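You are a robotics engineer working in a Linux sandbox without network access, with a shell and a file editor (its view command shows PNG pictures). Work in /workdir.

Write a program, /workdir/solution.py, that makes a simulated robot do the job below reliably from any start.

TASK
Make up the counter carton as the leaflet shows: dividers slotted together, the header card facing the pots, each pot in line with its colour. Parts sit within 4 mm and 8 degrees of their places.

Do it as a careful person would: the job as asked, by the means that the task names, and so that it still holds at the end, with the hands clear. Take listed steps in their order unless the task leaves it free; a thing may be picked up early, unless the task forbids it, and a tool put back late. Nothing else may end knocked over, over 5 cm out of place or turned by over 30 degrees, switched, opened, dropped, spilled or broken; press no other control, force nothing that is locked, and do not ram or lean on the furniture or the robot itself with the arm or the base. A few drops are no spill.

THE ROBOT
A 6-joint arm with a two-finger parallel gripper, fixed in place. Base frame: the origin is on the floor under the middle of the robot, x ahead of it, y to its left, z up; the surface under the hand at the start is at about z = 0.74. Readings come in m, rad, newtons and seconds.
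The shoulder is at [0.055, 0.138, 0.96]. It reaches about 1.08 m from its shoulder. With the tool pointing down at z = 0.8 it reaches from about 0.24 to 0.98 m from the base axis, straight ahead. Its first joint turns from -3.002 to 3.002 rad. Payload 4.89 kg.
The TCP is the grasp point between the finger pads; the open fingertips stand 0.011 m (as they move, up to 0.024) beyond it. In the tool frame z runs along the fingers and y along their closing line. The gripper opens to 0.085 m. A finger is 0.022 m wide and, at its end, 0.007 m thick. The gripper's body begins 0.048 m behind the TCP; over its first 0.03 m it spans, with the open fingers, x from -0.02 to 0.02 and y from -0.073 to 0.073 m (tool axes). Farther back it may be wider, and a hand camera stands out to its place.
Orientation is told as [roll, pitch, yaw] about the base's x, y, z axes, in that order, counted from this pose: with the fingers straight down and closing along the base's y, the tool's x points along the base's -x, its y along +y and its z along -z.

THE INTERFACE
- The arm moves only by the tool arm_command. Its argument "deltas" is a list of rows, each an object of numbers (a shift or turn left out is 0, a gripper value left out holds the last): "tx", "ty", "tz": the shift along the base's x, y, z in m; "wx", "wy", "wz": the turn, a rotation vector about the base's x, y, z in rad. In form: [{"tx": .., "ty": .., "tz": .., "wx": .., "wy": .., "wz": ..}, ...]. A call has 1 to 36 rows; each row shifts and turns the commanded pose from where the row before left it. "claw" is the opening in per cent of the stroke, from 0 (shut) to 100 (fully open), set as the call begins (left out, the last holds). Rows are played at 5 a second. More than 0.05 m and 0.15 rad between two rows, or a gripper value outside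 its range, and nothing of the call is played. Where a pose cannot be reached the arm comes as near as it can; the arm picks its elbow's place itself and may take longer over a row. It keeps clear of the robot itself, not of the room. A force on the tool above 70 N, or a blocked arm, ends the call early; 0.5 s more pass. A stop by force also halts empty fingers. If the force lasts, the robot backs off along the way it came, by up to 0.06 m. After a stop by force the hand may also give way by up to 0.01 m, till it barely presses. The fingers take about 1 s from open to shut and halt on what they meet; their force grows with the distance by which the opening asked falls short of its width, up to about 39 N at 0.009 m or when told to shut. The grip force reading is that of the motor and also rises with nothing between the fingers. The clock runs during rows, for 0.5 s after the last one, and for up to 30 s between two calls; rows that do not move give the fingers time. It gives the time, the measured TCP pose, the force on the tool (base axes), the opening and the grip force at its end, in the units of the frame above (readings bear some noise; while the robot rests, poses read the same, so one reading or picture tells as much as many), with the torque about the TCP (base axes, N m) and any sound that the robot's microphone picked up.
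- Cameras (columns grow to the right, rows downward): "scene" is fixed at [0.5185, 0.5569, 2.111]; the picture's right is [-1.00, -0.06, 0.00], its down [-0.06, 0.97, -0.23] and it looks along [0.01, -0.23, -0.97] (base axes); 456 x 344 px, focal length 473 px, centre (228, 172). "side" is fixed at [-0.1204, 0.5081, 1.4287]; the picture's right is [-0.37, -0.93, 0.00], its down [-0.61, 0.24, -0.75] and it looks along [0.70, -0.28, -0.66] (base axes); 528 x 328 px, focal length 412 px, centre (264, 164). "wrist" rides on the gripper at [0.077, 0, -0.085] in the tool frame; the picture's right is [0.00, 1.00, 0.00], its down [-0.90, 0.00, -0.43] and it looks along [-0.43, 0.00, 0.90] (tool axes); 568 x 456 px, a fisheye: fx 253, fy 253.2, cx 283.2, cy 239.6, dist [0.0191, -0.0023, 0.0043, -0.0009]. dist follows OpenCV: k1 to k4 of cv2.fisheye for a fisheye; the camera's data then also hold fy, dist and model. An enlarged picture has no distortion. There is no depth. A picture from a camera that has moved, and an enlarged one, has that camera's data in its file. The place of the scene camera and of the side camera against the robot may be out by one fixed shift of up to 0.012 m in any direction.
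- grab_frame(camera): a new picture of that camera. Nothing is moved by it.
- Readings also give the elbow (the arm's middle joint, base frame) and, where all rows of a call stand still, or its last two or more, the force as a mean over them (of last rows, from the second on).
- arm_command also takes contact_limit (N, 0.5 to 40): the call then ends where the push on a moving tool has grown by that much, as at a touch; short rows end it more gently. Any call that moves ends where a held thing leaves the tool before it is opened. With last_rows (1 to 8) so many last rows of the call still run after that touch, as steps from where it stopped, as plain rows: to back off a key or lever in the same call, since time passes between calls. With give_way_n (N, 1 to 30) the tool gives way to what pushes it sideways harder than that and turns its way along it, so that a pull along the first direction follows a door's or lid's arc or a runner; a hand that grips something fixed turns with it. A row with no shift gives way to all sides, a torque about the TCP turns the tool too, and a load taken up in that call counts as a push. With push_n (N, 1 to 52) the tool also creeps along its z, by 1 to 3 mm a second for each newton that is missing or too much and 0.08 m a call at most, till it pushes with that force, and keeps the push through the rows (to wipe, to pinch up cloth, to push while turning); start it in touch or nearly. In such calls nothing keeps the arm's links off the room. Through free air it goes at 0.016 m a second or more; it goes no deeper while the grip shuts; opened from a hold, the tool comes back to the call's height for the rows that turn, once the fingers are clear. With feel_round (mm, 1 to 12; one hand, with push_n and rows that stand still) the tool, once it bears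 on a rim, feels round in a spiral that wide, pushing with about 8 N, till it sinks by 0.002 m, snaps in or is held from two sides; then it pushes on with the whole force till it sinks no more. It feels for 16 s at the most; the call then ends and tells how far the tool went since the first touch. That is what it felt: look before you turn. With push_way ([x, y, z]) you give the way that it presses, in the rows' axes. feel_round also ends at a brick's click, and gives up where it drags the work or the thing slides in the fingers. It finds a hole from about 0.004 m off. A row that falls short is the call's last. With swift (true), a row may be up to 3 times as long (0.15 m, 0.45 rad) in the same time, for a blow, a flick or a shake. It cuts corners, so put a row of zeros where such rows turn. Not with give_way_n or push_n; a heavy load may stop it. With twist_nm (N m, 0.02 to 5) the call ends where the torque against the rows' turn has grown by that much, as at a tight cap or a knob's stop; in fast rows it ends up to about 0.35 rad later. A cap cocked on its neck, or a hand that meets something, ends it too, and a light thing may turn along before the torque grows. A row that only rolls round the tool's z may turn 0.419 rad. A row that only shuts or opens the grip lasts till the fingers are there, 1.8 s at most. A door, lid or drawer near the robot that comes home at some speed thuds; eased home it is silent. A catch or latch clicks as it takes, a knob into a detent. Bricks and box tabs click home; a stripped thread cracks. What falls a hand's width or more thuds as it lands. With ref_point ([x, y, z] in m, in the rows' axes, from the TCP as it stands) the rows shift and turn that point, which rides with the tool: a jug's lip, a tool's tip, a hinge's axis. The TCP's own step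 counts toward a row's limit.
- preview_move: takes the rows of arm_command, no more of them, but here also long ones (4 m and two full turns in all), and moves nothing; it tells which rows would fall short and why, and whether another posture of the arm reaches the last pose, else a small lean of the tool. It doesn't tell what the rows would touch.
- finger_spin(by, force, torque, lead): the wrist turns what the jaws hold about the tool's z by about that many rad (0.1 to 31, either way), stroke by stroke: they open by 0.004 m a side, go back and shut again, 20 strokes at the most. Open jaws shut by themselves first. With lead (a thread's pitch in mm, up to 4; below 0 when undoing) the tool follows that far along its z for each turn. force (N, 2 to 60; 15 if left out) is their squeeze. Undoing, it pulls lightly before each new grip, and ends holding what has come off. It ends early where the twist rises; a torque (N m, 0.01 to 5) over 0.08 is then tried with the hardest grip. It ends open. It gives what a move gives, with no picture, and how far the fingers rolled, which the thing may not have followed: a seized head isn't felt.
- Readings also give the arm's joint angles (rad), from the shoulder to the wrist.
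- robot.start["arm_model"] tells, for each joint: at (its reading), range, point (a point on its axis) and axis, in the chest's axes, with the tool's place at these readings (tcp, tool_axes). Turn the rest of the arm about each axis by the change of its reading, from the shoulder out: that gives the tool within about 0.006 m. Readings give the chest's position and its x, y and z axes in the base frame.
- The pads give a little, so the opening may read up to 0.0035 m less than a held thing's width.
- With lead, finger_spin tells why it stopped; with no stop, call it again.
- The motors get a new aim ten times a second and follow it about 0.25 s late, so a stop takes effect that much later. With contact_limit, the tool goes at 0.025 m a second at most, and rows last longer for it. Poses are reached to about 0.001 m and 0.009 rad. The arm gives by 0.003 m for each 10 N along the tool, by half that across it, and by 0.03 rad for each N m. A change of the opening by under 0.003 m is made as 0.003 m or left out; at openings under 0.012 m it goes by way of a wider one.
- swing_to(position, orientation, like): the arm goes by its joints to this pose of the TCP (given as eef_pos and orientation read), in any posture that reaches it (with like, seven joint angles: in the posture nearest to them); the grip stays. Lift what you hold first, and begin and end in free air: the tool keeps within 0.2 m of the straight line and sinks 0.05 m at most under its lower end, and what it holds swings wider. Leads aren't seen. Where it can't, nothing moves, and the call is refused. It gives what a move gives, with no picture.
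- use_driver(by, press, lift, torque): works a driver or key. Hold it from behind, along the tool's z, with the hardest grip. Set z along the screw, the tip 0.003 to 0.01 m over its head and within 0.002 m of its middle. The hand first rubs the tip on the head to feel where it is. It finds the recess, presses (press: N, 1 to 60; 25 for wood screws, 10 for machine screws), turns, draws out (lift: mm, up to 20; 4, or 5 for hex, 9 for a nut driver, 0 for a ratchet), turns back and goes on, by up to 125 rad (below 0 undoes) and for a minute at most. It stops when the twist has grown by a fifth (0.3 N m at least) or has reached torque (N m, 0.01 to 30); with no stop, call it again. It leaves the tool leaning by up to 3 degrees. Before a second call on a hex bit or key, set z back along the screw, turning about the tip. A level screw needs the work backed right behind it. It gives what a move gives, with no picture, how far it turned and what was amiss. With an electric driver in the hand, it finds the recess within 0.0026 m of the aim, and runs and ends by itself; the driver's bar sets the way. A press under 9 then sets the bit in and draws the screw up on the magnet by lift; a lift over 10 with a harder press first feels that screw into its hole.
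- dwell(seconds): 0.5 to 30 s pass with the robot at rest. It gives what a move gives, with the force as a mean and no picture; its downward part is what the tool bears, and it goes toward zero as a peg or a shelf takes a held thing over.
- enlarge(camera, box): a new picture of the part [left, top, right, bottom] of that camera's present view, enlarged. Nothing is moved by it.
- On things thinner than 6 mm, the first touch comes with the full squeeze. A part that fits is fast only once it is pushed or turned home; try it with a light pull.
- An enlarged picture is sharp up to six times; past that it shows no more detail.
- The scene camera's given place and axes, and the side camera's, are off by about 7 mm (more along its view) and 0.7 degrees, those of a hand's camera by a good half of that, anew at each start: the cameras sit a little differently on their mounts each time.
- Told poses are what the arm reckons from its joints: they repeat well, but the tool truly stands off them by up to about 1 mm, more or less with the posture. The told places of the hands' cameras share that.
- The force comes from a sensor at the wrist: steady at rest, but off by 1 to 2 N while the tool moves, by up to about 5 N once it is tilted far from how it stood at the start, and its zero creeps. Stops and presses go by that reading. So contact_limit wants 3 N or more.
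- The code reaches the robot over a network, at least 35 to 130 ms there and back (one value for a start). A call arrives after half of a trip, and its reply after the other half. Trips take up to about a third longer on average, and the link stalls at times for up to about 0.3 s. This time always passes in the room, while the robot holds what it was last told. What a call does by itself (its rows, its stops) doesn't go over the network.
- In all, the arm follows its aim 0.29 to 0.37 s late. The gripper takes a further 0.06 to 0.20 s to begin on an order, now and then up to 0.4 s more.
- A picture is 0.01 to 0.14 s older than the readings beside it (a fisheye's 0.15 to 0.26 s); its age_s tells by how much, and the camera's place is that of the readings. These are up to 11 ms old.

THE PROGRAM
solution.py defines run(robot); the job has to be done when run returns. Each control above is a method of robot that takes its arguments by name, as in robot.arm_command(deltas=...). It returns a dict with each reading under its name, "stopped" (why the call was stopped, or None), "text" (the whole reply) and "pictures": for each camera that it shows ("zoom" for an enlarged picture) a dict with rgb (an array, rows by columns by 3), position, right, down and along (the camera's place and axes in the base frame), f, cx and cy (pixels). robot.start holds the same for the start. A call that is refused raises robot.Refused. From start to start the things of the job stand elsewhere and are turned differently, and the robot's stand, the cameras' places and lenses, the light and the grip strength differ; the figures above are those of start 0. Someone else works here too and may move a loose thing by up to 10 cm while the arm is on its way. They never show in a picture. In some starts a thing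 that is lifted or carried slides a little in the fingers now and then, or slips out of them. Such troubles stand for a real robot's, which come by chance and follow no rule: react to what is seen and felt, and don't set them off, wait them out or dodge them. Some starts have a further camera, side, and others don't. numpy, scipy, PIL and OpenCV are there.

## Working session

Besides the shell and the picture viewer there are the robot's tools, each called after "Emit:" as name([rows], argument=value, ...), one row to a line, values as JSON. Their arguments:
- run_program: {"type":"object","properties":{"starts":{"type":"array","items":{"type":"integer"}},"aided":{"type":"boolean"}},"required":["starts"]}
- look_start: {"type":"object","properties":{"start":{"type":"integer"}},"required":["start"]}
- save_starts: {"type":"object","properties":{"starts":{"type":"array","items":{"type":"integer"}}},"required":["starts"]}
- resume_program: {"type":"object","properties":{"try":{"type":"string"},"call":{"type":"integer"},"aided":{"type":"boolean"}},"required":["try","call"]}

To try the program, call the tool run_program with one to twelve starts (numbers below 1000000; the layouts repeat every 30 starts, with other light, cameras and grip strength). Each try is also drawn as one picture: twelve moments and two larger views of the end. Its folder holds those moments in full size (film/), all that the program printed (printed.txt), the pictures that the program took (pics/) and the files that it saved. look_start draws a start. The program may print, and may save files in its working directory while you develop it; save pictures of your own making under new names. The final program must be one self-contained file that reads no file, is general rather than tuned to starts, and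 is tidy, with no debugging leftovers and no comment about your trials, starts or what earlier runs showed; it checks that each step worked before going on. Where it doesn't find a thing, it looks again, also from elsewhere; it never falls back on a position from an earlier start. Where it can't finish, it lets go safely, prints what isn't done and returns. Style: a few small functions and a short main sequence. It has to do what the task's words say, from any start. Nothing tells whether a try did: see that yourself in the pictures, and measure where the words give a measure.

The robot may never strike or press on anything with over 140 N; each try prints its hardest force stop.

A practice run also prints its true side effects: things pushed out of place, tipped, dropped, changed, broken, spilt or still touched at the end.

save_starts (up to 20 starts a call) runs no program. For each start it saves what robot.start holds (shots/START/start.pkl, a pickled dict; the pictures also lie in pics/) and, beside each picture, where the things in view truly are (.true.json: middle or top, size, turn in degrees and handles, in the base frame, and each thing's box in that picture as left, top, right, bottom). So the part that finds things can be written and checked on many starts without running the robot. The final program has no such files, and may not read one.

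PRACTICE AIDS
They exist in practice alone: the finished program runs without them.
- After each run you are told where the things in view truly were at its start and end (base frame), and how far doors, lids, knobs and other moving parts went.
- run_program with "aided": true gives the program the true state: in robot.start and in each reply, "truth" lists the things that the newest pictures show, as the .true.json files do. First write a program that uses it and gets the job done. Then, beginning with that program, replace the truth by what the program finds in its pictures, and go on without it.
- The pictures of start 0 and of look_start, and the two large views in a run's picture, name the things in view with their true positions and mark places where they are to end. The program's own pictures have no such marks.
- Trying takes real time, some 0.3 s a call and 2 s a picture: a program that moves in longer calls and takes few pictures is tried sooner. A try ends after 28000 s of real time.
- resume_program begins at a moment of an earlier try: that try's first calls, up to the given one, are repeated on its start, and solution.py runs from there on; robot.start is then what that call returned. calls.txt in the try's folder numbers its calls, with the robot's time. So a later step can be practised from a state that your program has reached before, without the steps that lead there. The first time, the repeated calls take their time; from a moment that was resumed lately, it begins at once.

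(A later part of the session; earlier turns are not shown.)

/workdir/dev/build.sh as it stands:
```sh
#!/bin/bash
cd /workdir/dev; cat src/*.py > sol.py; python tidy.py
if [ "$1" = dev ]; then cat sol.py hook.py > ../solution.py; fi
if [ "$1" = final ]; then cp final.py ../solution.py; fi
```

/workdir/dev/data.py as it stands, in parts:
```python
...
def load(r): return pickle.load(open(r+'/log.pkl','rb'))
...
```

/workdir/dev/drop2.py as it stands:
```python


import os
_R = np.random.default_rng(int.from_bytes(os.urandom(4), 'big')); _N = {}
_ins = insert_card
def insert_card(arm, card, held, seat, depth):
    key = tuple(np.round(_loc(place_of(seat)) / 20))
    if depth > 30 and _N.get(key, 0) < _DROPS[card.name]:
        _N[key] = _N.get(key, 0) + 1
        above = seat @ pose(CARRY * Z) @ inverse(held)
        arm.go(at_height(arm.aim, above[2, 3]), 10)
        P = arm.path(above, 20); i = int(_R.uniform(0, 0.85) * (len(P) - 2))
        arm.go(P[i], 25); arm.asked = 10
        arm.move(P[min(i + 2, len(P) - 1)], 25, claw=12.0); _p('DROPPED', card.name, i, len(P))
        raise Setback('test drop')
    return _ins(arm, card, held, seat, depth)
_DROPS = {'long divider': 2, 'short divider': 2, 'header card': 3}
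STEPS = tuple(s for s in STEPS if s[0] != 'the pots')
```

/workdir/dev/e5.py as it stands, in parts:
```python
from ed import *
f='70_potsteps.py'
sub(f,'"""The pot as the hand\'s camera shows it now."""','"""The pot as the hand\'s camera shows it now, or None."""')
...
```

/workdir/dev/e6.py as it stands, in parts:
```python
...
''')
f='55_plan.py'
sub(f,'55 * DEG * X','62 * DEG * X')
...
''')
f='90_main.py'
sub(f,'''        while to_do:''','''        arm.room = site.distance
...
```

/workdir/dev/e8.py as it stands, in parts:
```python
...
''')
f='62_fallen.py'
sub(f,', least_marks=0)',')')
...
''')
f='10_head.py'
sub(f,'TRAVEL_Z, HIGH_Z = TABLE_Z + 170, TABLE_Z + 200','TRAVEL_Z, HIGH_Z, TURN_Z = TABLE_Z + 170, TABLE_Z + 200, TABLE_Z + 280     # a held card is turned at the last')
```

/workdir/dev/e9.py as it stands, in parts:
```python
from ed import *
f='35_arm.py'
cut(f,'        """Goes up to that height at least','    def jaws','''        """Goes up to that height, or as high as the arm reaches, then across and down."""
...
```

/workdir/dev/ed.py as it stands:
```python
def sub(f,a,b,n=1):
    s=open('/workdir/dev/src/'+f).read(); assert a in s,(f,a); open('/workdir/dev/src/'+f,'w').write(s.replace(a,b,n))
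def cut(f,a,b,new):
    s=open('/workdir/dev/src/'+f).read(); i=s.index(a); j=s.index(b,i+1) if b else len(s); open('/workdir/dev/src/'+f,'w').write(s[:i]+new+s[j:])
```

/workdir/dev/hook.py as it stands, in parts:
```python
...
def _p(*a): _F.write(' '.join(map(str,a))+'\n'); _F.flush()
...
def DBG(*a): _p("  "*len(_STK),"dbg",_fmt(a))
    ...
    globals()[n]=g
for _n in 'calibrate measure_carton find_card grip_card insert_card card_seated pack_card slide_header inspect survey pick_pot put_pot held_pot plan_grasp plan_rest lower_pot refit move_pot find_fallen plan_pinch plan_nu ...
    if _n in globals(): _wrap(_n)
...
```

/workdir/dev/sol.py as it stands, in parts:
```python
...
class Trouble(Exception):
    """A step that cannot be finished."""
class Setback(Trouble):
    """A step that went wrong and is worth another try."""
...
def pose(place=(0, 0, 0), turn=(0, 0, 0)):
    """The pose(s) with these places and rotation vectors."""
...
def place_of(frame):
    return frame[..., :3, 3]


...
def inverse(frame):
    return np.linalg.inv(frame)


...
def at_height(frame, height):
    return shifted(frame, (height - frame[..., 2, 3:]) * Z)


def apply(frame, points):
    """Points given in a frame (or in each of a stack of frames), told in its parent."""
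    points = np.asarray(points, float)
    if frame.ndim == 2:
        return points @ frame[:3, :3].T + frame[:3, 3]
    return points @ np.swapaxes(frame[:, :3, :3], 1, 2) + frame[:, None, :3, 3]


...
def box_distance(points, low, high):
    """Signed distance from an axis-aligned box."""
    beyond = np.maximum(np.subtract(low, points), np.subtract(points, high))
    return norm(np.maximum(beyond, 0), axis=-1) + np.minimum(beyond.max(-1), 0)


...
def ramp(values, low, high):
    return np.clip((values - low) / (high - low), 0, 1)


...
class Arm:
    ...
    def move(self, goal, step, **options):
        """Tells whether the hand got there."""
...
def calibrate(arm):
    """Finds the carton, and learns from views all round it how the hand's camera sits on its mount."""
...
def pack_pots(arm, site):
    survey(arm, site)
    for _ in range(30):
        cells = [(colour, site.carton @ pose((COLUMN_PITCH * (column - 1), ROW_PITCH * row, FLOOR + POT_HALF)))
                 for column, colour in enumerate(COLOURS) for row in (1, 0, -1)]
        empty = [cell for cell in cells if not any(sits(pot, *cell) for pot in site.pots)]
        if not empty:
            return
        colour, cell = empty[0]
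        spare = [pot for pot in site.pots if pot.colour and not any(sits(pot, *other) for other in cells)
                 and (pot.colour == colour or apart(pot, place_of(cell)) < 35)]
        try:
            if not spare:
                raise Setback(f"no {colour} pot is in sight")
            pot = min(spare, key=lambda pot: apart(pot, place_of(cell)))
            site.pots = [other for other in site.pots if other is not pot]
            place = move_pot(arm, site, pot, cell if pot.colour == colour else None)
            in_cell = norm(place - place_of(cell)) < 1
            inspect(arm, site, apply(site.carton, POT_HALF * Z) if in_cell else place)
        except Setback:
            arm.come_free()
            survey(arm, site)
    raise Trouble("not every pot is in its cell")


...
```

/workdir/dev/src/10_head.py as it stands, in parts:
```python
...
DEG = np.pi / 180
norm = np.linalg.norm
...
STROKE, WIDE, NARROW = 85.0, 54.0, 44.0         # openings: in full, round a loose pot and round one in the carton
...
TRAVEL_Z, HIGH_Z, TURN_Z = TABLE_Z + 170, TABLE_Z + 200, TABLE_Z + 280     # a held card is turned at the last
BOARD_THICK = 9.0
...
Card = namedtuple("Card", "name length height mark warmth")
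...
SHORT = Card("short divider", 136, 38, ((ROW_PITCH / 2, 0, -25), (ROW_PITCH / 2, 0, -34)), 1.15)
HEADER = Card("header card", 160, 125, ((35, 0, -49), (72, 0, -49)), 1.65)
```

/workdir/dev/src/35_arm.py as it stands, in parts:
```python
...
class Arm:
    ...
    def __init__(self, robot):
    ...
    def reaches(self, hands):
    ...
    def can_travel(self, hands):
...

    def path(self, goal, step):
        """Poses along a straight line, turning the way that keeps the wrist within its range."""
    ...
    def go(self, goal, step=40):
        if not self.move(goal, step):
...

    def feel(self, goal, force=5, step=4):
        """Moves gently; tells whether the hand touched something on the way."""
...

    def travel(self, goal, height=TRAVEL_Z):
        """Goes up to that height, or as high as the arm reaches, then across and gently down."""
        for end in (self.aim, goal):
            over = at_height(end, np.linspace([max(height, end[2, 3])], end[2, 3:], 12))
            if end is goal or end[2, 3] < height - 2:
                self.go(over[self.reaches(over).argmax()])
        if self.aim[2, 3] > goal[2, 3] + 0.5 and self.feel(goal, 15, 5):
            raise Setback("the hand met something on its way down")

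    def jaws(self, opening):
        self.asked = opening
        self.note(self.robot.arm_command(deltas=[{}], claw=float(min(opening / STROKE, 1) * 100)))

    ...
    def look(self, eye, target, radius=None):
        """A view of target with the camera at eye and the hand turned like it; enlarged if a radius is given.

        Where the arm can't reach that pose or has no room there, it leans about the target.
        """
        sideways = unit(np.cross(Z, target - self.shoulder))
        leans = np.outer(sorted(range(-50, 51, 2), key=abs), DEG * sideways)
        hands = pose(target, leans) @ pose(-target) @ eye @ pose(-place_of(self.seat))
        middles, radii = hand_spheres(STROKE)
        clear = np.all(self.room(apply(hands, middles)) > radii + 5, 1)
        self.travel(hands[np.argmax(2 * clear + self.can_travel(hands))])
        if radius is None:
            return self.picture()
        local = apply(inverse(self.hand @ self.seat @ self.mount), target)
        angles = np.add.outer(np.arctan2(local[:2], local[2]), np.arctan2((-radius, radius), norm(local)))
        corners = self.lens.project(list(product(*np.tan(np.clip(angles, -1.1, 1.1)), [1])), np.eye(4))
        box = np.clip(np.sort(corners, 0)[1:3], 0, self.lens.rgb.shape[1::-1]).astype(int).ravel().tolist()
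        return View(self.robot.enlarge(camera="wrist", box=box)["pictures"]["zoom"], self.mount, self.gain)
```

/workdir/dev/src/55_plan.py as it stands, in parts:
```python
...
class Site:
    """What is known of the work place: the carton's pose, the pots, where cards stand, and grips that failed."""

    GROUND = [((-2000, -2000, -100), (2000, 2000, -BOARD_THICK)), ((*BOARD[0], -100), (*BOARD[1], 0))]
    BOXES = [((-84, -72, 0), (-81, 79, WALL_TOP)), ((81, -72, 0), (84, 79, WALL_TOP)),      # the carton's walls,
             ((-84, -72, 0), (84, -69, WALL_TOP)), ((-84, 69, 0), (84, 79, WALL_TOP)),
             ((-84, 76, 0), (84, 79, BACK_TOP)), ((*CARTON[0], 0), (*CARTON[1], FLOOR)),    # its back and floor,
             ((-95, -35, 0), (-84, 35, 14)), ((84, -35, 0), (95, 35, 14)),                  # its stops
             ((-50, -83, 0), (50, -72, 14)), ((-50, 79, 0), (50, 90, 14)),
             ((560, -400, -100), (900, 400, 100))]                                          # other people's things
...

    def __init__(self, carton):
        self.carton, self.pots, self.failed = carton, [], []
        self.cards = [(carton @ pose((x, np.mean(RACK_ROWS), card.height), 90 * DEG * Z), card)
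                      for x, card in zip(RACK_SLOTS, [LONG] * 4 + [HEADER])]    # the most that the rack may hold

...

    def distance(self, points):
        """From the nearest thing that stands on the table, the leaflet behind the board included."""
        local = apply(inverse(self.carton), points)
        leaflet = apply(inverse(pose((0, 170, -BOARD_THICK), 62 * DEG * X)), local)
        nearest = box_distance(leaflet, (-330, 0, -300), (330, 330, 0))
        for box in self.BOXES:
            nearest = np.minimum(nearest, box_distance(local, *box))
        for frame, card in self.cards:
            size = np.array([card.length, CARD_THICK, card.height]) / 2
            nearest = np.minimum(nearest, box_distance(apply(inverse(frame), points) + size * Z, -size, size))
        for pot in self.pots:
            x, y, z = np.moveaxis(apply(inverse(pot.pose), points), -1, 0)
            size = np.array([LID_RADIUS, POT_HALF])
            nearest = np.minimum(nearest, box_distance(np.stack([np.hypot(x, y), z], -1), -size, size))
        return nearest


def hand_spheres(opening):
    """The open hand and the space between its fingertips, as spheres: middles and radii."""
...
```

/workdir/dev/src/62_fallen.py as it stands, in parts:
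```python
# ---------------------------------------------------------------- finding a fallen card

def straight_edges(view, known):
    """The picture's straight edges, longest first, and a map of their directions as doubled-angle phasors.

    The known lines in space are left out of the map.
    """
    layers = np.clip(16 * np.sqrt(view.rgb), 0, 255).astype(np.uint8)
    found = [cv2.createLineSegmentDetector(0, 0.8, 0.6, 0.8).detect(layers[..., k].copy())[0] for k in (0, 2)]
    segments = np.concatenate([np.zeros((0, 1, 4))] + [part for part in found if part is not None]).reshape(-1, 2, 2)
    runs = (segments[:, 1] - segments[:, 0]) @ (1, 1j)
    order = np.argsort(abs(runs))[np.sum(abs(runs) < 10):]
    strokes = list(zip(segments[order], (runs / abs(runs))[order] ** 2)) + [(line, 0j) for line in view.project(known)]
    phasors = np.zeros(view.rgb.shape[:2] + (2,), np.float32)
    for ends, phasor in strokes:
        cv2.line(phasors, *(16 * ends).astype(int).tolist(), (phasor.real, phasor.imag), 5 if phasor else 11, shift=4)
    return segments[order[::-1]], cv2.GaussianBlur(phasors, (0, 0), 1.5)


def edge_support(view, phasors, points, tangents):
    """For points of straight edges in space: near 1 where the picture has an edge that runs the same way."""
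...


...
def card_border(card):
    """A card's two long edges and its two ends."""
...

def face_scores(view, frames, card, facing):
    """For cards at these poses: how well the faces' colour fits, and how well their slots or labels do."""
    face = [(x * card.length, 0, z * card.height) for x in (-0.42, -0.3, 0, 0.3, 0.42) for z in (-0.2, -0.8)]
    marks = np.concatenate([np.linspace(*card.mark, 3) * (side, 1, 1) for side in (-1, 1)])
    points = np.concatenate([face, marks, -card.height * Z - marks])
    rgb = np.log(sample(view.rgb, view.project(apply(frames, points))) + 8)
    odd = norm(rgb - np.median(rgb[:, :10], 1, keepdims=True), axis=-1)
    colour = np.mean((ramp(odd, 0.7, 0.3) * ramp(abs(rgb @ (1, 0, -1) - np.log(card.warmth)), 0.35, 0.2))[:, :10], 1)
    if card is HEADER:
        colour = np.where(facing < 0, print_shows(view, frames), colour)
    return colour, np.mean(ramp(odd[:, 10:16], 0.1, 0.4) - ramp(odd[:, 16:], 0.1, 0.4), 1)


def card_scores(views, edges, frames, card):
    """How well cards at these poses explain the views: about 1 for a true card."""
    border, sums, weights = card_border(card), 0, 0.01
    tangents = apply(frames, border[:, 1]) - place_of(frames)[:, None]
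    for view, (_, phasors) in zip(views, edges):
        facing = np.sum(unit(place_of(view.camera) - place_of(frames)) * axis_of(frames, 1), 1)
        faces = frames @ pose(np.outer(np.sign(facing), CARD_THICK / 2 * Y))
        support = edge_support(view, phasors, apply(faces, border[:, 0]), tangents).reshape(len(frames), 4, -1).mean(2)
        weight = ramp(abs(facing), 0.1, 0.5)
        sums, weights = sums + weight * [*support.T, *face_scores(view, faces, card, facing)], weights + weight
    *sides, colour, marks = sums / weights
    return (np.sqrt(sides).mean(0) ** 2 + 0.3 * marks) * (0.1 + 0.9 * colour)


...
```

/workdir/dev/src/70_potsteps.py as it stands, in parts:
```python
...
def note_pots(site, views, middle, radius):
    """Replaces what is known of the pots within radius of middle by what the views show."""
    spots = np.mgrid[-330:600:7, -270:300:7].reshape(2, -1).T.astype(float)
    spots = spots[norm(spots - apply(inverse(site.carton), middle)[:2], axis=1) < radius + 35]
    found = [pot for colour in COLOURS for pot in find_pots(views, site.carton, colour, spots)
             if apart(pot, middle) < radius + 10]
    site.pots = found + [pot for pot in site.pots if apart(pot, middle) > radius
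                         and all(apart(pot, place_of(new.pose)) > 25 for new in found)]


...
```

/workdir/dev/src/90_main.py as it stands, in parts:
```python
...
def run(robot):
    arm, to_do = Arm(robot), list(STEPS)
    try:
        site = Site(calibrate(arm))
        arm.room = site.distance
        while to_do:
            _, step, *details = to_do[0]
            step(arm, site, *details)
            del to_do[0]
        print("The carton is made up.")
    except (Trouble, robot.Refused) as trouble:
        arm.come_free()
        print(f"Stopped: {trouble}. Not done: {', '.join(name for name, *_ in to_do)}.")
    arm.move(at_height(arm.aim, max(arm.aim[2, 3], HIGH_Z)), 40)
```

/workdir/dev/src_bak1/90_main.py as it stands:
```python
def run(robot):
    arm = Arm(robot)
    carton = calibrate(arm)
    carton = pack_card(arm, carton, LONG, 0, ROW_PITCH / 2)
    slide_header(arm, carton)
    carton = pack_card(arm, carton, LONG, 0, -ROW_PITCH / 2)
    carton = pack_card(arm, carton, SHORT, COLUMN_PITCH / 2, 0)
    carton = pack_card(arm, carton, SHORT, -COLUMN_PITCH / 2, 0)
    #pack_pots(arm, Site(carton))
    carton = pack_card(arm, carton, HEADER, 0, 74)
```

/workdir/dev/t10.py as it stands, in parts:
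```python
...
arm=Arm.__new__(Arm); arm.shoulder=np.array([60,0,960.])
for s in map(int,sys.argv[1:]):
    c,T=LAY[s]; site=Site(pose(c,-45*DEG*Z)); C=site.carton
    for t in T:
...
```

View /workdir/pics/a.png

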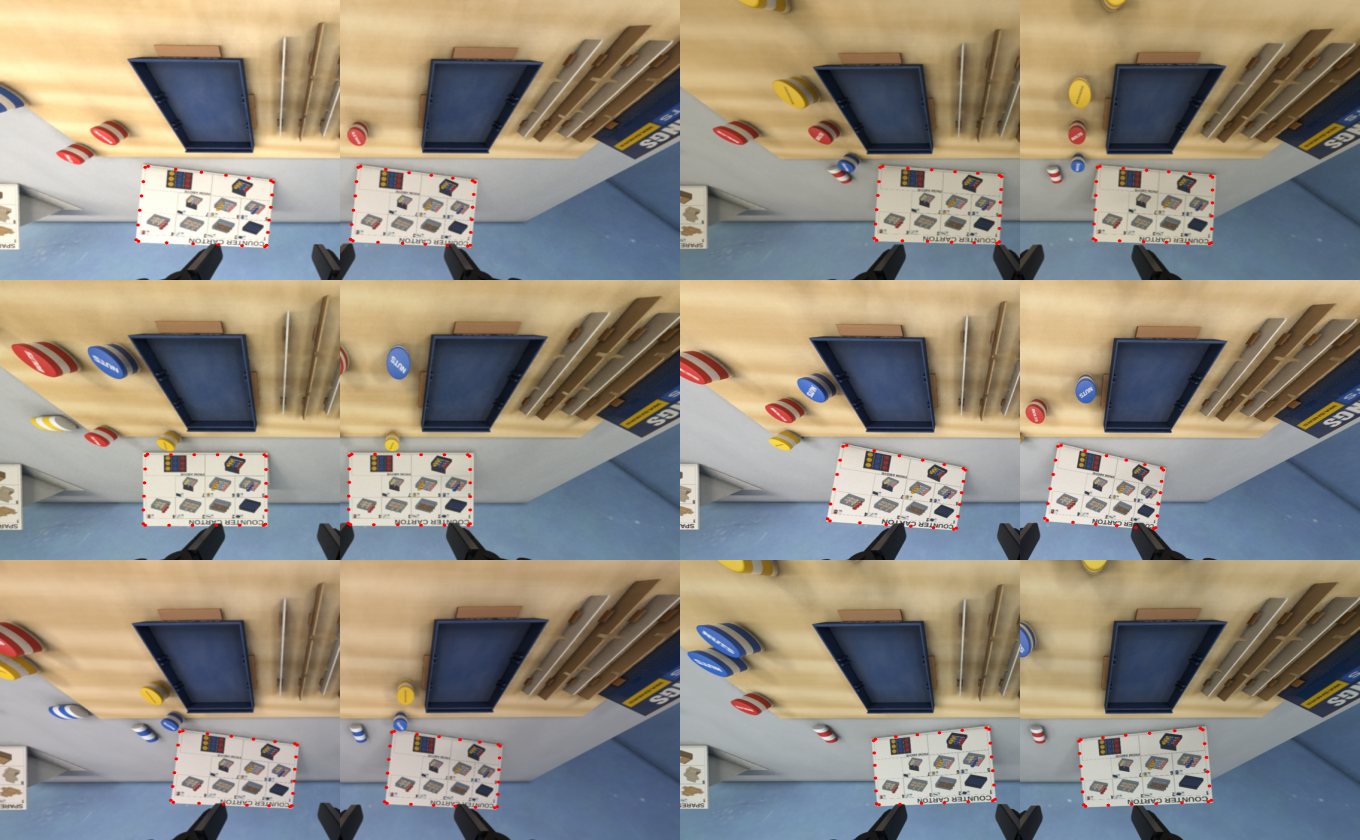

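```bash
cd /workdir/dev && cat > e.py <<'E'
from ed import *
sub('10_head.py','''((35, 0, -49), (72, 0, -49)), 1.65)
''','''((35, 0, -49), (72, 0, -49)), 1.65)
LEAFLET, LEAFLET_LEAN = Card("leaflet", 420, 297, None, None), 28 * DEG
''')
sub('55_plan.py','''    """What is known of the work place: the carton's pose, the pots, where cards stand, and grips that failed."""''','''    """What is known of the work place: where carton, leaflet, pots and cards are, and grips that failed."""''')
sub('55_plan.py','''    def __init__(self, carton):
        self.carton, self.pots, self.failed = carton, [], []''','''    def __init__(self, carton, leaflet):
        self.carton, self.leaflet, self.pots, self.failed = carton, leaflet, [], []''')
cut('55_plan.py','    def distance(self','        for box in self.BOXES','''    def off_leaflet(self, points):
        half = LEAFLET.length / 2 + 5
        return box_distance(apply(inverse(self.leaflet), points), (-half, -2, -LEAFLET.height), (half, 170, 5))

    def distance(self, points):
        """From the nearest thing that stands on the table."""
        local, nearest = apply(inverse(self.carton), points), self.off_leaflet(points)
''')
sub('62_fallen.py','''def face_scores(''','''def find_leaflet(arm, carton):
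    """The pose of the leaflet, which leans behind the board where the hand could meet it."""
    x, y, yaw = np.mgrid[-210:210:6, 120:260:4, -24:25:1.5].reshape(3, -1, 1)
    feet = carton @ pose(x * X + y * Y - BOARD_THICK * Z, yaw * DEG * Z)
    frames = feet @ pose(turn=-LEAFLET_LEAN * X) @ pose(LEAFLET.height * Z)
    for places in ([(x, -90, 400) for x in (-130, 0, 130)], [(x, -40, 440) for x in (-70, 50, 190)]):
        eyes = carton @ pose(places, 90 * DEG * Z) @ pose(turn=-35 * DEG * Y)
        views = [arm.look(eye, apply(carton, (0, 240, 110)), 420) for eye in eyes]
        support = np.mean([border_support(view, straight_edges(view)[1], frames, LEAFLET) for view in views], 0)
        scores = np.sqrt(support).mean(0) ** 2
        DBG(scores.max())
        if scores.max() > 0.55:
            return frames[scores.argmax()]
    raise Trouble("the leaflet was not found")


def face_scores(''')
sub('62_fallen.py','def straight_edges(view, known):','def straight_edges(view, known=np.zeros((0, 2, 3))):')
sub('62_fallen.py','''def find_leaflet(''','''def border_support(view, phasors, frames, card):
    """For each of a card's four edges: how much of it the picture shows, with the card at each of these poses."""
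    border = card_border(card)
    support = edge_support(view, phasors, apply(frames, border[:, 0]), apply(frames, border[:, 1]) - apply(frames, [0 * X]))
    return support.reshape(len(frames), 4, -1).mean(2).T


def find_leaflet(''')
sub('62_fallen.py','''    support = edge_support(view, phasors, apply(frames, border[:, 0]), apply(frames, border[:, 1]) - apply(frames, [0 * X]))
    return support.reshape(len(frames), 4, -1).mean(2).T''','''    tangents = apply(frames, border[:, 1]) - place_of(frames)[:, None]
    return edge_support(view, phasors, apply(frames, border[:, 0]), tangents).reshape(len(frames), 4, -1).mean(2).T''')
sub('62_fallen.py','''    border, sums, weights = card_border(card), 0, 0.01
    tangents = apply(frames, border[:, 1]) - place_of(frames)[:, None]
''','''    sums, weights = 0, 0.01
''')
sub('62_fallen.py','''        support = edge_support(view, phasors, apply(faces, border[:, 0]), tangents).reshape(len(frames), 4, -1).mean(2)
        weight = ramp(abs(facing), 0.1, 0.5)
        sums, weights = sums + weight * [*support.T, *face_scores(view, faces, card, facing)], weights + weight
''','''        scores = [*border_support(view, phasors, faces, card), *face_scores(view, faces, card, facing)]
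        weight = ramp(abs(facing), 0.1, 0.5)
        sums, weights = sums + weight * scores, weights + weight
''')
sub('62_fallen.py','- finding a fallen card','- finding the leaflet and fallen cards')
cut('35_arm.py','    def travel(','    def jaws(','''    def has_room(self, hands):
        middles, radii = hand_spheres(STROKE)
        return np.all(self.room(apply(hands, middles)) > radii + 5, 1)

    def raised(self, hand, height):
        """That pose lifted to this height, or as high as the arm reaches."""
        over = at_height(hand, np.linspace([max(height, hand[2, 3])], hand[2, 3:], 12))
        return over[self.reaches(over).argmax()]

    def travel(self, goal, height=TRAVEL_Z):
        """Goes up, across and down; gently where it is low or near something."""
        for end in (self.raised(self.aim, height), self.raised(goal, height), goal):
            if np.abs(apply(end - self.aim, 100 * np.eye(3))).max() < 0.3:
                continue
            if end[2, 3] > TRAVEL_Z - 1 and self.has_room(self.path(end, 20)).all():
                self.go(end)
            elif self.feel(end, 15, 5):
                raise Setback("the hand met something on its way")

''')
sub('35_arm.py','''        middles, radii = hand_spheres(STROKE)
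        clear = np.all(self.room(apply(hands, middles)) > radii + 5, 1)
        self.travel(hands[np.argmax(2 * clear + self.can_travel(hands))])''','''        self.travel(hands[np.argmax(2 * self.has_room(hands) + self.can_travel(hands))])''')
sub('70_potsteps.py','''    spots = np.mgrid[-330:600:7, -270:300:7].reshape(2, -1).T.astype(float)
    spots = spots[norm(spots - apply(inverse(site.carton), middle)[:2], axis=1) < radius + 35]
''','''    spots = np.mgrid[-400:600:7, -270:400:7, 10:11].reshape(3, -1).T.astype(float)
    places = apply(site.carton, spots)
    spots = spots[(norm((places - middle)[:, :2], axis=1) < radius + 35) & (site.off_leaflet(places) > 5), :2]
''')
sub('90_main.py','''        site = Site(calibrate(arm))
''','''        carton = calibrate(arm)
        site = Site(carton, find_leaflet(arm, carton))
''')
E
python e.py; sed -i "s/'calibrate measure_carton/'calibrate find_leaflet measure_carton/" hook.py; ./build.sh dev; awk 'length>120{print FILENAME":"FNR": "$0}' src/*.py
python - <<'E'
s=open('/workdir/dev/t10.py').read()
s=s.replace("site=Site(pose(c,-45*DEG*Z));","site=Site(pose(c,-45*DEG*Z),leaf(s));").replace("for s in map","""OT=pickle.load(open('others.pkl','rb'))
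def leaf(s):
    t=OT[s,'carton leaflet']; return pose(1000*np.array(t['centre']),t['yaw']*DEG*Z)@pose((0,-85,-133),-28*DEG*X)@pose(297*Z)
for s in map""")
open('/workdir/dev/t10.py','w').write(s)
E
(for s in 26 20 7 23 29 2 27 10; do python t10.py $s & done; wait)
```

```text
2 70s th110 s21 tilt20 roll0 spin-28 sp792 > th50 s26 tilt40 roll0 spin-50 sp756
10 79s th90 s23 tilt0 roll0 spin-40 sp779 > th50 s26 tilt40 roll0 spin-26 sp734
23 80s th100 s22 tilt10 roll0 spin44 sp783 > th50 s26 tilt40 roll0 spin-5 sp716
7 80s th115 s-2 tilt25 roll0 spin35 sp793 > th55 s26 tilt35 roll0 spin-5 sp628 | th10 s28 tilt10 roll0 spin4 sp793
29 80s th90 s23 tilt0 roll0 spin-18 sp773 > th50 s26 tilt40 roll0 spin-24 sp502
26 82s th20 s23 tilt20 roll0 spin6 sp792 | th100 s22 tilt11 roll5 spin-31 sp783 > th50 s26 tilt40 roll0 spin-89 sp711 | th130 s-21 tilt41 roll10 spin-42 sp804 > th50 s26 tilt40 roll0 spin-51 sp711
20 82s th85 s23 tilt5 roll0 spin-32 sp771 > th50 s26 tilt40 roll0 spin-57 sp691 | th115 s-20 tilt25 roll0 spin37 sp790 > th50 s26 tilt40 roll0 spin-40 sp717
27 82s th95 s23 tilt5 roll0 spin-28 sp787 > th50 s26 tilt40 roll0 spin-28 sp732 | th105 s22 tilt18 roll10 spin-34 sp786 > th50 s26 tilt40 roll0 spin-28 sp732
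```

```bash
cd /workdir/dev && cat > drop3.py <<'E'


_low = lower_pot; _M = [0]
def lower_pot(arm, rest, grasp):
    if _M[0] < 8 and _R.uniform() < 0.5:
        _M[0] += 1
        arm.go(arm.raised(arm.aim, TRAVEL_Z))
        P = arm.path(arm.raised(rest @ grasp, TRAVEL_Z), 40); i = int(_R.uniform(0, 1) * (len(P) - 1))
        if i: arm.go(P[i - 1])
        arm.asked = 45
        arm.move(P[min(i + 2, len(P) - 1)], 40, claw=53.0); _p('DROPPED pot', i, len(P))
        raise Setback('test drop')
    return _low(arm, rest, grasp)
_DROPS = {'long divider': 0, 'short divider': 0, 'header card': 2}
E
head -n -1 drop2.py > /tmp/d2.py; cat sol.py /tmp/d2.py drop3.py hook.py | sed 's/for _ in range(30):/for _ in range(50):/' > ../solution.py
```

```text
(no output)
```

Emit:
run_program(starts=[49,53,22,3], aided=true)

```text
start 49: the program ran to its end; ended at 1672 s after 919 calls; force stops 0; side effects: none; picture: runs/032_start49/film.png
truly, at the start (base frame, m): long divider middle [0.392, 0.442, 0.768], turned -135.0 degrees; short divider middle [0.428, 0.407, 0.768], turned -135.0 degrees; long divider middle [0.322, 0.513, 0.768], turned -135.0 degrees; short divider middle [0.357, 0.477, 0.768], turned -135.0 degrees; red bolt pot middle [0.884, 0.234, 0.759], turned -50.0 degrees; red bolt pot middle [0.85, 0.103, 0.779], turned -70.0 degrees; red bolt pot middle [0.447, 0.221, 0.779], turned 125.0 degrees; blue nut pot middle [0.752, 0.083, 0.779], turned -77.0 degrees; blue nut pot middle [0.684, 0.11, 0.779], turned 67.0 degrees; blue nut pot middle [0.564, 0.068, 0.779], turned -4.0 degrees; yellow washer pot middle [0.542, 0.139, 0.779], turned 170.0 degrees; yellow washer pot middle [0.593, -0.013, 0.779], turned -24.0 degrees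; yellow washer pot middle [0.783, -0.083, 0.759], turned 44.0 degrees; header card middle [0.284, 0.55, 0.811], turned 45.0 degrees; counter carton middle [0.554, 0.321, 0.774], turned -45.0 degrees; carton kit board middle [0.52, 0.286, 0.754], turned -45.0 degrees
truly, at the end (base frame, m): long divider middle [0.569, 0.334, 0.772], turned 135.0 degrees; short divider middle [0.571, 0.299, 0.772], turned -135.0 degrees; long divider middle [0.536, 0.301, 0.772], turned 135.0 degrees; short divider middle [0.533, 0.337, 0.772], turned -134.0 degrees; red bolt pot middle [0.593, 0.354, 0.803], turned -92.0 degrees; red bolt pot middle [0.513, 0.357, 0.783], turned -48.0 degrees; red bolt pot middle [0.548, 0.391, 0.783], turned 143.0 degrees; blue nut pot middle [0.752, 0.083, 0.779], turned -77.0 degrees; blue nut pot middle [0.684, 0.11, 0.779], turned 67.0 degrees; blue nut pot middle [0.564, 0.068, 0.779], turned -4.0 degrees; yellow washer pot middle [0.542, 0.139, 0.779], turned 170.0 degrees; yellow washer pot middle [0.593, -0.013, 0.779], turned -24.0 degrees; yellow washer pot middle [0.783, -0.083, 0.759], turned 44.0 degrees; header card middle [0.36, 0.622, 0.811], turned 45.0 degrees; counter carton middle [0.554, 0.321, 0.774], turned -45.0 degrees
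Stopped: not every pot is in its cell. Not done: the pots, the header card.

start 53: the program ran to its end; ended at 1802 s after 952 calls; force stops 0; side effects: none; picture: runs/032_start53/film.png
truly, at the start (base frame, m): long divider middle [0.463, 0.371, 0.768], turned -135.0 degrees; short divider middle [0.499, 0.336, 0.768], turned -135.0 degrees; long divider middle [0.392, 0.442, 0.768], turned -135.0 degrees; short divider middle [0.428, 0.407, 0.768], turned -135.0 degrees; red bolt pot middle [0.659, -0.051, 0.779], turned -142.0 degrees; red bolt pot middle [0.777, 0.045, 0.779], turned 159.0 degrees; red bolt pot middle [0.636, 0.057, 0.779], turned 98.0 degrees; blue nut pot middle [0.911, 0.024, 0.779], turned 108.0 degrees; blue nut pot middle [0.532, 0.088, 0.779], turned -25.0 degrees; blue nut pot middle [0.795, 0.172, 0.779], turned -40.0 degrees; yellow washer pot middle [0.593, 0.112, 0.779], turned 51.0 degrees; yellow washer pot middle [0.876, -0.042, 0.779], turned 92.0 degrees; yellow washer pot middle [0.956, 0.156, 0.758], turned -47.0 degrees; header card middle [0.355, 0.479, 0.811], turned 45.0 degrees; carton kit board middle [0.59, 0.216, 0.754], turned -45.0 degrees; counter carton middle [0.625, 0.25, 0.774], turned -45.0 degrees
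truly, at the end (base frame, m): long divider middle [0.639, 0.263, 0.772], turned 135.0 degrees; short divider middle [0.642, 0.227, 0.772], turned -136.0 degrees; long divider middle [0.605, 0.231, 0.772], turned 135.0 degrees; short divider middle [0.603, 0.266, 0.772], turned -136.0 degrees; red bolt pot middle [0.584, 0.287, 0.783], turned -97.0 degrees; red bolt pot middle [0.618, 0.321, 0.783], turned -168.0 degrees; red bolt pot middle [0.552, 0.254, 0.783], turned -130.0 degrees; blue nut pot middle [0.59, 0.215, 0.783], turned 111.0 degrees; blue nut pot middle [0.623, 0.249, 0.783], turned -10.0 degrees; blue nut pot middle [0.656, 0.281, 0.783], turned -159.0 degrees; yellow washer pot middle [0.695, 0.243, 0.783], turned 62.0 degrees; yellow washer pot middle [0.629, 0.176, 0.783], turned 107.0 degrees; yellow washer pot middle [0.662, 0.21, 0.783], turned -170.0 degrees; header card middle [0.674, 0.3, 0.815], turned -45.0 degrees; counter carton middle [0.625, 0.25, 0.774], turned -45.0 degrees; carton kit board middle [0.59, 0.216, 0.754], turned -45.0 degrees
The carton is made up.

start 22: the program ran to its end; ended at 1944 s after 1037 calls; force stops 0; side effects: cc bolts2 on the floor; cc bolts0 was dropped, not set down; cc bolts2 was dropped, not set down; picture: runs/032_start22/film.png
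truly, at the start (base frame, m): long divider middle [0.428, 0.336, 0.768], turned -135.0 degrees; short divider middle [0.463, 0.301, 0.768], turned -135.0 degrees; long divider middle [0.357, 0.407, 0.768], turned -135.0 degrees; short divider middle [0.392, 0.371, 0.768], turned -135.0 degrees; red bolt pot middle [0.887, 0.164, 0.758], turned -42.0 degrees; red bolt pot middle [0.861, -0.02, 0.779], turned -120.0 degrees; red bolt pot middle [0.718, 0.123, 0.779], turned 165.0 degrees; blue nut pot middle [0.556, -0.035, 0.779], turned 138.0 degrees; blue nut pot middle [0.782, 0.18, 0.779], turned -149.0 degrees; blue nut pot middle [0.668, -0.102, 0.779], turned 8.0 degrees; yellow washer pot middle [0.661, 0.081, 0.779], turned -162.0 degrees; yellow washer pot middle [0.711, -0.142, 0.779], turned 45.0 degrees; yellow washer pot middle [0.558, 0.045, 0.779], turned 41.0 degrees; header card middle [0.32, 0.444, 0.811], turned 45.0 degrees
truly, at the end (base frame, m): long divider middle [0.603, 0.229, 0.772], turned 135.0 degrees; short divider middle [0.606, 0.193, 0.772], turned -135.0 degrees; long divider middle [0.57, 0.196, 0.772], turned 135.0 degrees; short divider middle [0.567, 0.232, 0.772], turned -135.0 degrees; red bolt pot middle [0.582, 0.285, 0.783], turned -72.0 degrees; red bolt pot middle [0.549, 0.252, 0.783], turned -22.0 degrees; red bolt pot middle [0.247, 0.281, 0.019], turned -161.0 degrees; blue nut pot middle [0.556, -0.035, 0.779], turned 138.0 degrees; blue nut pot middle [0.782, 0.18, 0.779], turned -149.0 degrees; blue nut pot middle [0.667, -0.102, 0.779], turned 8.0 degrees; yellow washer pot middle [0.661, 0.081, 0.779], turned -162.0 degrees; yellow washer pot middle [0.711, -0.142, 0.779], turned 45.0 degrees; yellow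 washer pot middle [0.558, 0.045, 0.779], turned 41.0 degrees; header card middle [0.389, 0.513, 0.811], turned 45.0 degrees
Stopped: not every pot is in its cell. Not done: the pots, the header card.

start 3: the program ran to its end; ended at 2163 s after 1141 calls; force stops 0; side effects: none; picture: runs/032_start3/film.png
truly, at the start (base frame, m): long divider middle [0.463, 0.301, 0.768], turned -135.0 degrees; short divider middle [0.499, 0.265, 0.768], turned -135.0 degrees; long divider middle [0.392, 0.371, 0.768], turned -135.0 degrees; short divider middle [0.428, 0.336, 0.768], turned -135.0 degrees; red bolt pot middle [0.922, -0.144, 0.758], turned 45.0 degrees; red bolt pot middle [0.751, -0.041, 0.779], turned 72.0 degrees; red bolt pot middle [0.478, 0.075, 0.779], turned -108.0 degrees; blue nut pot middle [0.688, -0.097, 0.779], turned 12.0 degrees; blue nut pot middle [0.66, 0.013, 0.779], turned 169.0 degrees; blue nut pot middle [0.599, -0.063, 0.779], turned -80.0 degrees; yellow washer pot middle [0.773, 0.185, 0.779], turned -40.0 degrees; yellow washer pot middle [0.547, -0.011, 0.779], turned 81.0 degrees; yellow washer pot middle [0.714, -0.187, 0.779], turned 3.0 degrees; header card middle [0.355, 0.409, 0.811], turned 45.0 degrees; carton kit board middle [0.59, 0.145, 0.754], turned -45.0 degrees; counter carton middle [0.625, 0.179, 0.774], turned -45.0 degrees
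truly, at the end (base frame, m): long divider middle [0.64, 0.192, 0.772], turned 135.0 degrees; short divider middle [0.642, 0.157, 0.772], turned -135.0 degrees; long divider middle [0.606, 0.159, 0.772], turned 135.0 degrees; short divider middle [0.603, 0.195, 0.772], turned -135.0 degrees; red bolt pot middle [0.552, 0.182, 0.783], turned 175.0 degrees; red bolt pot middle [0.618, 0.249, 0.783], turned 117.0 degrees; red bolt pot middle [0.585, 0.211, 0.787], turned 123.0 degrees; blue nut pot middle [0.589, 0.143, 0.783], turned 57.0 degrees; blue nut pot middle [0.656, 0.21, 0.783], turned -152.0 degrees; blue nut pot middle [0.626, 0.173, 0.783], turned -61.0 degrees; yellow washer pot middle [0.696, 0.171, 0.783], turned -16.0 degrees; yellow washer pot middle [0.663, 0.138, 0.783], turned 108.0 degrees; yellow washer pot middle [0.629, 0.104, 0.783], turned 54.0 degrees; header card middle [0.675, 0.228, 0.815], turned -45.0 degrees; counter carton middle [0.625, 0.179, 0.774], turned -45.0 degrees; carton kit board middle [0.59, 0.145, 0.754], turned -45.0 degrees
truly, parts that move: mailer left inner wall turns from 90 (shut) to 0 (open) degrees: 0 at the start, 0 to 0 on the way, 0 at the end
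The carton is made up.
```

```bash
cd /workdir; for s in 49 22 3 53; do echo == $s; grep -E "DROPPED|^ ! |^ > move_pot|FOUND|seated|left the" runs/032_start$s/log.txt | sed -E 's/, <\[.*//; s/ F \[[^]]*\]//; s/ > move_pot \(//; s/ ! move_pot Setback//' | cut -c1-100 | awk '{printf "%s ", $0} /tilt/{printf "\n"}' | head -$([ $s = 49 ] && echo 9 || echo 24) | cut -c1-330; done
```

```text
== 49
   > card_seated (long divider    < card_seated True 0.1s    > card_seated (long divider    < card_seated True 0.1s    > card_seated (short divider    < card_seated True 0.1s    > card_seated (short divider    < card_seated True 0.1s red[  -3.6 -143.2   29.6] tilt0 s0.90 err[ 2. -0. -0.] t0 
red[296.  174.6   9.6] tilt90 s0.82 err[ 1. -1. -0.] t90 
red[-224.9 -168.4   18.6] tilt90 s0.86 err[ 1. -0. -0.] t90 
     #236 {} [-219.2 -137.1   90.6] gap 0.0268 stopped in row 7: the held thing left the tool; the c ('a move was stopped') red[-266.8 -161.    18.6] tilt90 s0.79 err[ 1. -1. -0.] t90 
red[226.5  80.4  29.6] tilt0 s0.94 err[ 1. -0. -0.] t0 
DROPPED pot 0 8 ('test drop') red[276.5 188.5  20.6] tilt180 s0.73 err[ 0. -1. -0.] t180 
DROPPED pot 7 18 ('test drop') red[363.5  58.2  29.6] tilt0 s0.92 err[ 0. -1. -0.] t0 
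DROPPED pot 9 11 ('test drop') red[ 6.4  2.4 33.6] tilt0 s0.76 err[-0.  0. -0.] t0 
== 22
   > card_seated (long divider    < card_seated True 0.1s    > card_seated (long divider    < card_seated True 0.1s    > card_seated (short divider    < card_seated True 0.1s      #147 {} [-139.4  -12.9  110.3] gap 0.0 stopped in row 5: the held thing left the tool; the comm    > card_seated (short divider    < card_seated False
DROPPED pot 1 6 ('test drop') red[127.8  67.   19. ] tilt90 s0.82 err[-1.  1.  0.] t90 
DROPPED pot 8 12 ('test drop') red[246.3 177.3  10. ] tilt90 s0.84 err[ 0. -1.  1.] t90 
DROPPED pot 3 16 ('test drop') red[113.9 116.7  19. ] tilt90 s0.70 err[-0.  0.  0.] t90 
('the fingers met something beside a pot') red[113.5 117.   19. ] tilt90 s0.69 err[-1.  0.  0.] t90 
red[-275.7 -171.    19. ] tilt90 s0.86 err[-0. -1.  0.] t90 
DROPPED pot 2 19 ('test drop') red[-241.5 -147.9   19. ] tilt90 s0.76 err[-1. -1.  0.] t90 
DROPPED pot 9 20 ('test drop') red[-222.6 -176.7   19. ] tilt90 s0.80 err[-0. -1.  0.] t90 
DROPPED pot 0 25 ('test drop') red[-250.7 -182.1   19. ] tilt90 s0.82 err[-0.  0.  0.] t90 
DROPPED pot 8 26 ('test drop') red[-150.2 -174.3   19. ] tilt90 s0.77 err[-1. -1.  0.] t90 
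red[ -99.  -170.3   30. ] tilt0 s0.92 err[-0. -1.  0.] t0 
red[357.5  29.7  30. ] tilt0 s0.89 err[-1. -0.  0.] t0 
     #517 {} [358.9  29.9 123.1] gap 0.03 stopped in row 6: the held thing left the tool; the comman ('a move was stopped') red[357.4  29.2  30. ] tilt0 s0.90 err[-1. -1.  0.] t0 
== 3
   > card_seated (long divider    < card_seated True 0.1s    > card_seated (long divider    < card_seated True 0.1s    > card_seated (short divider    < card_seated True 0.1s    > card_seated (short divider    < card_seated True 0.1s red[ -28.7 -173.9   29.7] tilt0 s0.86 err[ 1.  0. -0.] t0 
DROPPED pot 4 6 ('test drop') red[-56.8   5.7  53.1] tilt56 s0.86 err[ 2. -1.  0.] t51 
DROPPED pot 7 14 ('test drop') red[150.2   4.4  18.7] tilt90 s0.84 err[-0.  1. -0.] t90 
red[244.9 -62.3  29.7] tilt0 s0.93 err[-0.  1. -0.] t0 
red[300.9  80.6  18.7] tilt90 s0.81 err[0. 1. 1.] t90 
red[275.9  57.1  29.7] tilt0 s0.92 err[-0.  1. -0.] t0 
red[438.7 -13.2   9.7] tilt90 s0.89 err[-0.  2.  1.] t90 
DROPPED pot 1 7 ('test drop') red[462.5 -12.2   9.7] tilt90 s0.87 err[ 0.  2. -0.] t90 
DROPPED pot 1 7 ('test drop') red[487.5 -11.7   9.7] tilt90 s0.85 err[ 1.  2. -0.] t90 
red[324.7  30.9  18.7] tilt90 s0.86 err[-0.  1. -0.] t90 
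DROPPED pot 7 19 ('test drop') red[278.3  40.   18.7] tilt90 s0.80 err[ 1.  1. -0.] t90 
red[348.5  58.5  18.7] tilt90 s0.83 err[ 0.  1. -0.] t90 
red[326.6  30.   29.7] tilt0 s0.95 err[-1.  1. -0.] t0 
DROPPED pot 8 10 ('test drop') red[ -5.7 -48.3  58. ] tilt70 s0.66 err[3. 4. 4.] t55 
('the fingers missed a pot') red[ -3.  -48.6  60.1] tilt73 s0.62 err[4. 4. 6.] t55 
red[363.7  66.5  29.7] tilt0 s0.92 err[-0.  1. -0.] t0 
DROPPED pot 3 11 ('test drop') red[288.   34.2  18.7] tilt90 s0.80 err[-0.  0. -0.] t90 
red[326.8  32.6  18.7] tilt90 s0.85 err[-0.  1. -0.] t90 
red[350.1  56.4  29.7] tilt0 s0.94 err[-0.  1. -0.] t0 
DROPPED pot 8 11 ('test drop') red[56.3 17.1 57.3] tilt110 s0.78 err[-1. 12.  4.] t58 
red[339.1  64.5  18.7] tilt90 s0.85 err[-0.  1.  1.] t90 
red[324.8  31.   18.7] tilt90 s0.86 err[-0.  1. -0.] t90 
red[350.9  56.5  29.7] tilt0 s0.92 err[-0.  1. -0.] t0 
blue[144.1 -89.2  29.7] tilt0 s0.84 err[ 2. -0. -0.] t0 
== 53
   > card_seated (long divider    < card_seated True 0.1s    > card_seated (long divider    < card_seated True 0.1s    > card_seated (short divider    < card_seated True 0.1s    > card_seated (short divider    < card_seated True 0.1s red[ 142.8 -124.6   30.2] tilt0 s0.88 err[-2.  0.  0.] t0 
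DROPPED pot 2 7 ('test drop') red[114.4 -97.4  19.2] tilt90 s0.72 err[-1. -0.  0.] t90 
DROPPED pot 6 21 ('test drop') red[ 178.1 -107.7   30.2] tilt0 s0.92 err[-1. -0.  0.] t0 
DROPPED pot 2 8 ('test drop') red[109.2 -61.6  30.2] tilt0 s0.88 err[-2.  0.  0.] t0 
DROPPED pot 2 9 ('test drop') red[ 60.5 -45.   34.2] tilt0 s0.87 err[-3.  0.  0.] t0 
DROPPED pot 3 6 ('test drop') red[ -3.2 -19.2  61.3] tilt115 s0.70 err[ -1. -12.   8.] t55 
red[-272.7 -160.8   19.2] tilt90 s0.81 err[ 0. -1.  0.] t90 
DROPPED pot 3 6 ('test drop') red[-254.  -178.6   19.2] tilt90 s0.75 err[-1. -1.  0.] t90 
red[-228.8 -168.9   19.2] tilt90 s0.73 err[ 0. -0.  0.] t90 
DROPPED pot 15 21 ('test drop') red[-114.3 -119.9   19.2] tilt90 s0.76 err[-1. -2.  0.] t90 
DROPPED pot 7 21 ('test drop') red[-107.5 -131.2   19.2] tilt90 s0.66 err[-2. -2.  0.] t90 
red[-274.4 -171.3   19.2] tilt90 s0.85 err[-0. -1.  0.] t90 
red[251.7 -34.1  30.2] tilt0 s0.93 err[-1. -0.  0.] t0 
red[ 235.7 -184.    30.2] tilt0 s0.91 err[-1.  1.  0.] t0 
red[ 349.7 -142.9   30.2] tilt0 s0.90 err[-1.  0.  0.] t0 
blue[173.8  69.6  30.2] tilt0 s0.85 err[-2.  0.  0.] t0 
blue[  47.1 -176.4   30.2] tilt0 s0.87 err[-2.  0.  0.] t0 
blue[361.   46.3  30.2] tilt0 s0.91 err[-1.  0.  0.] t0 
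yellow[  73.7 -117.1   30.2] tilt0 s0.93 err[-1. -1.  0.] t0 
yellow[299.3 170.8  10.2] tilt90 s0.90 err[-1. -0.  1.] t90 
yellow[ 248.2 -169.4   19.2] tilt90 s0.87 err[-1. -1.  1.] t90 
yellow[ 250.4 -168.2   30.2] tilt0 s0.94 err[-2.  1.  0.] t0 
yellow[382.3 -24.5  30.2] tilt0 s0.94 err[-2.  1.  0.] t0 
DROPPED header card 8 18    > card_seated (header card    < card_seated False 0.1s      FOUND header card [-159.    38.    29.4] 87 ('err', [-1.0, -1.0, 0.0], 88) DROPPED header card 1 19    > card_seated (header card    < card_seated False 0.1s      FOUND header card [-247.6  -31.    14.2] 90 ('err', [-0.0, -1.0, 1.0], 90)    >
```

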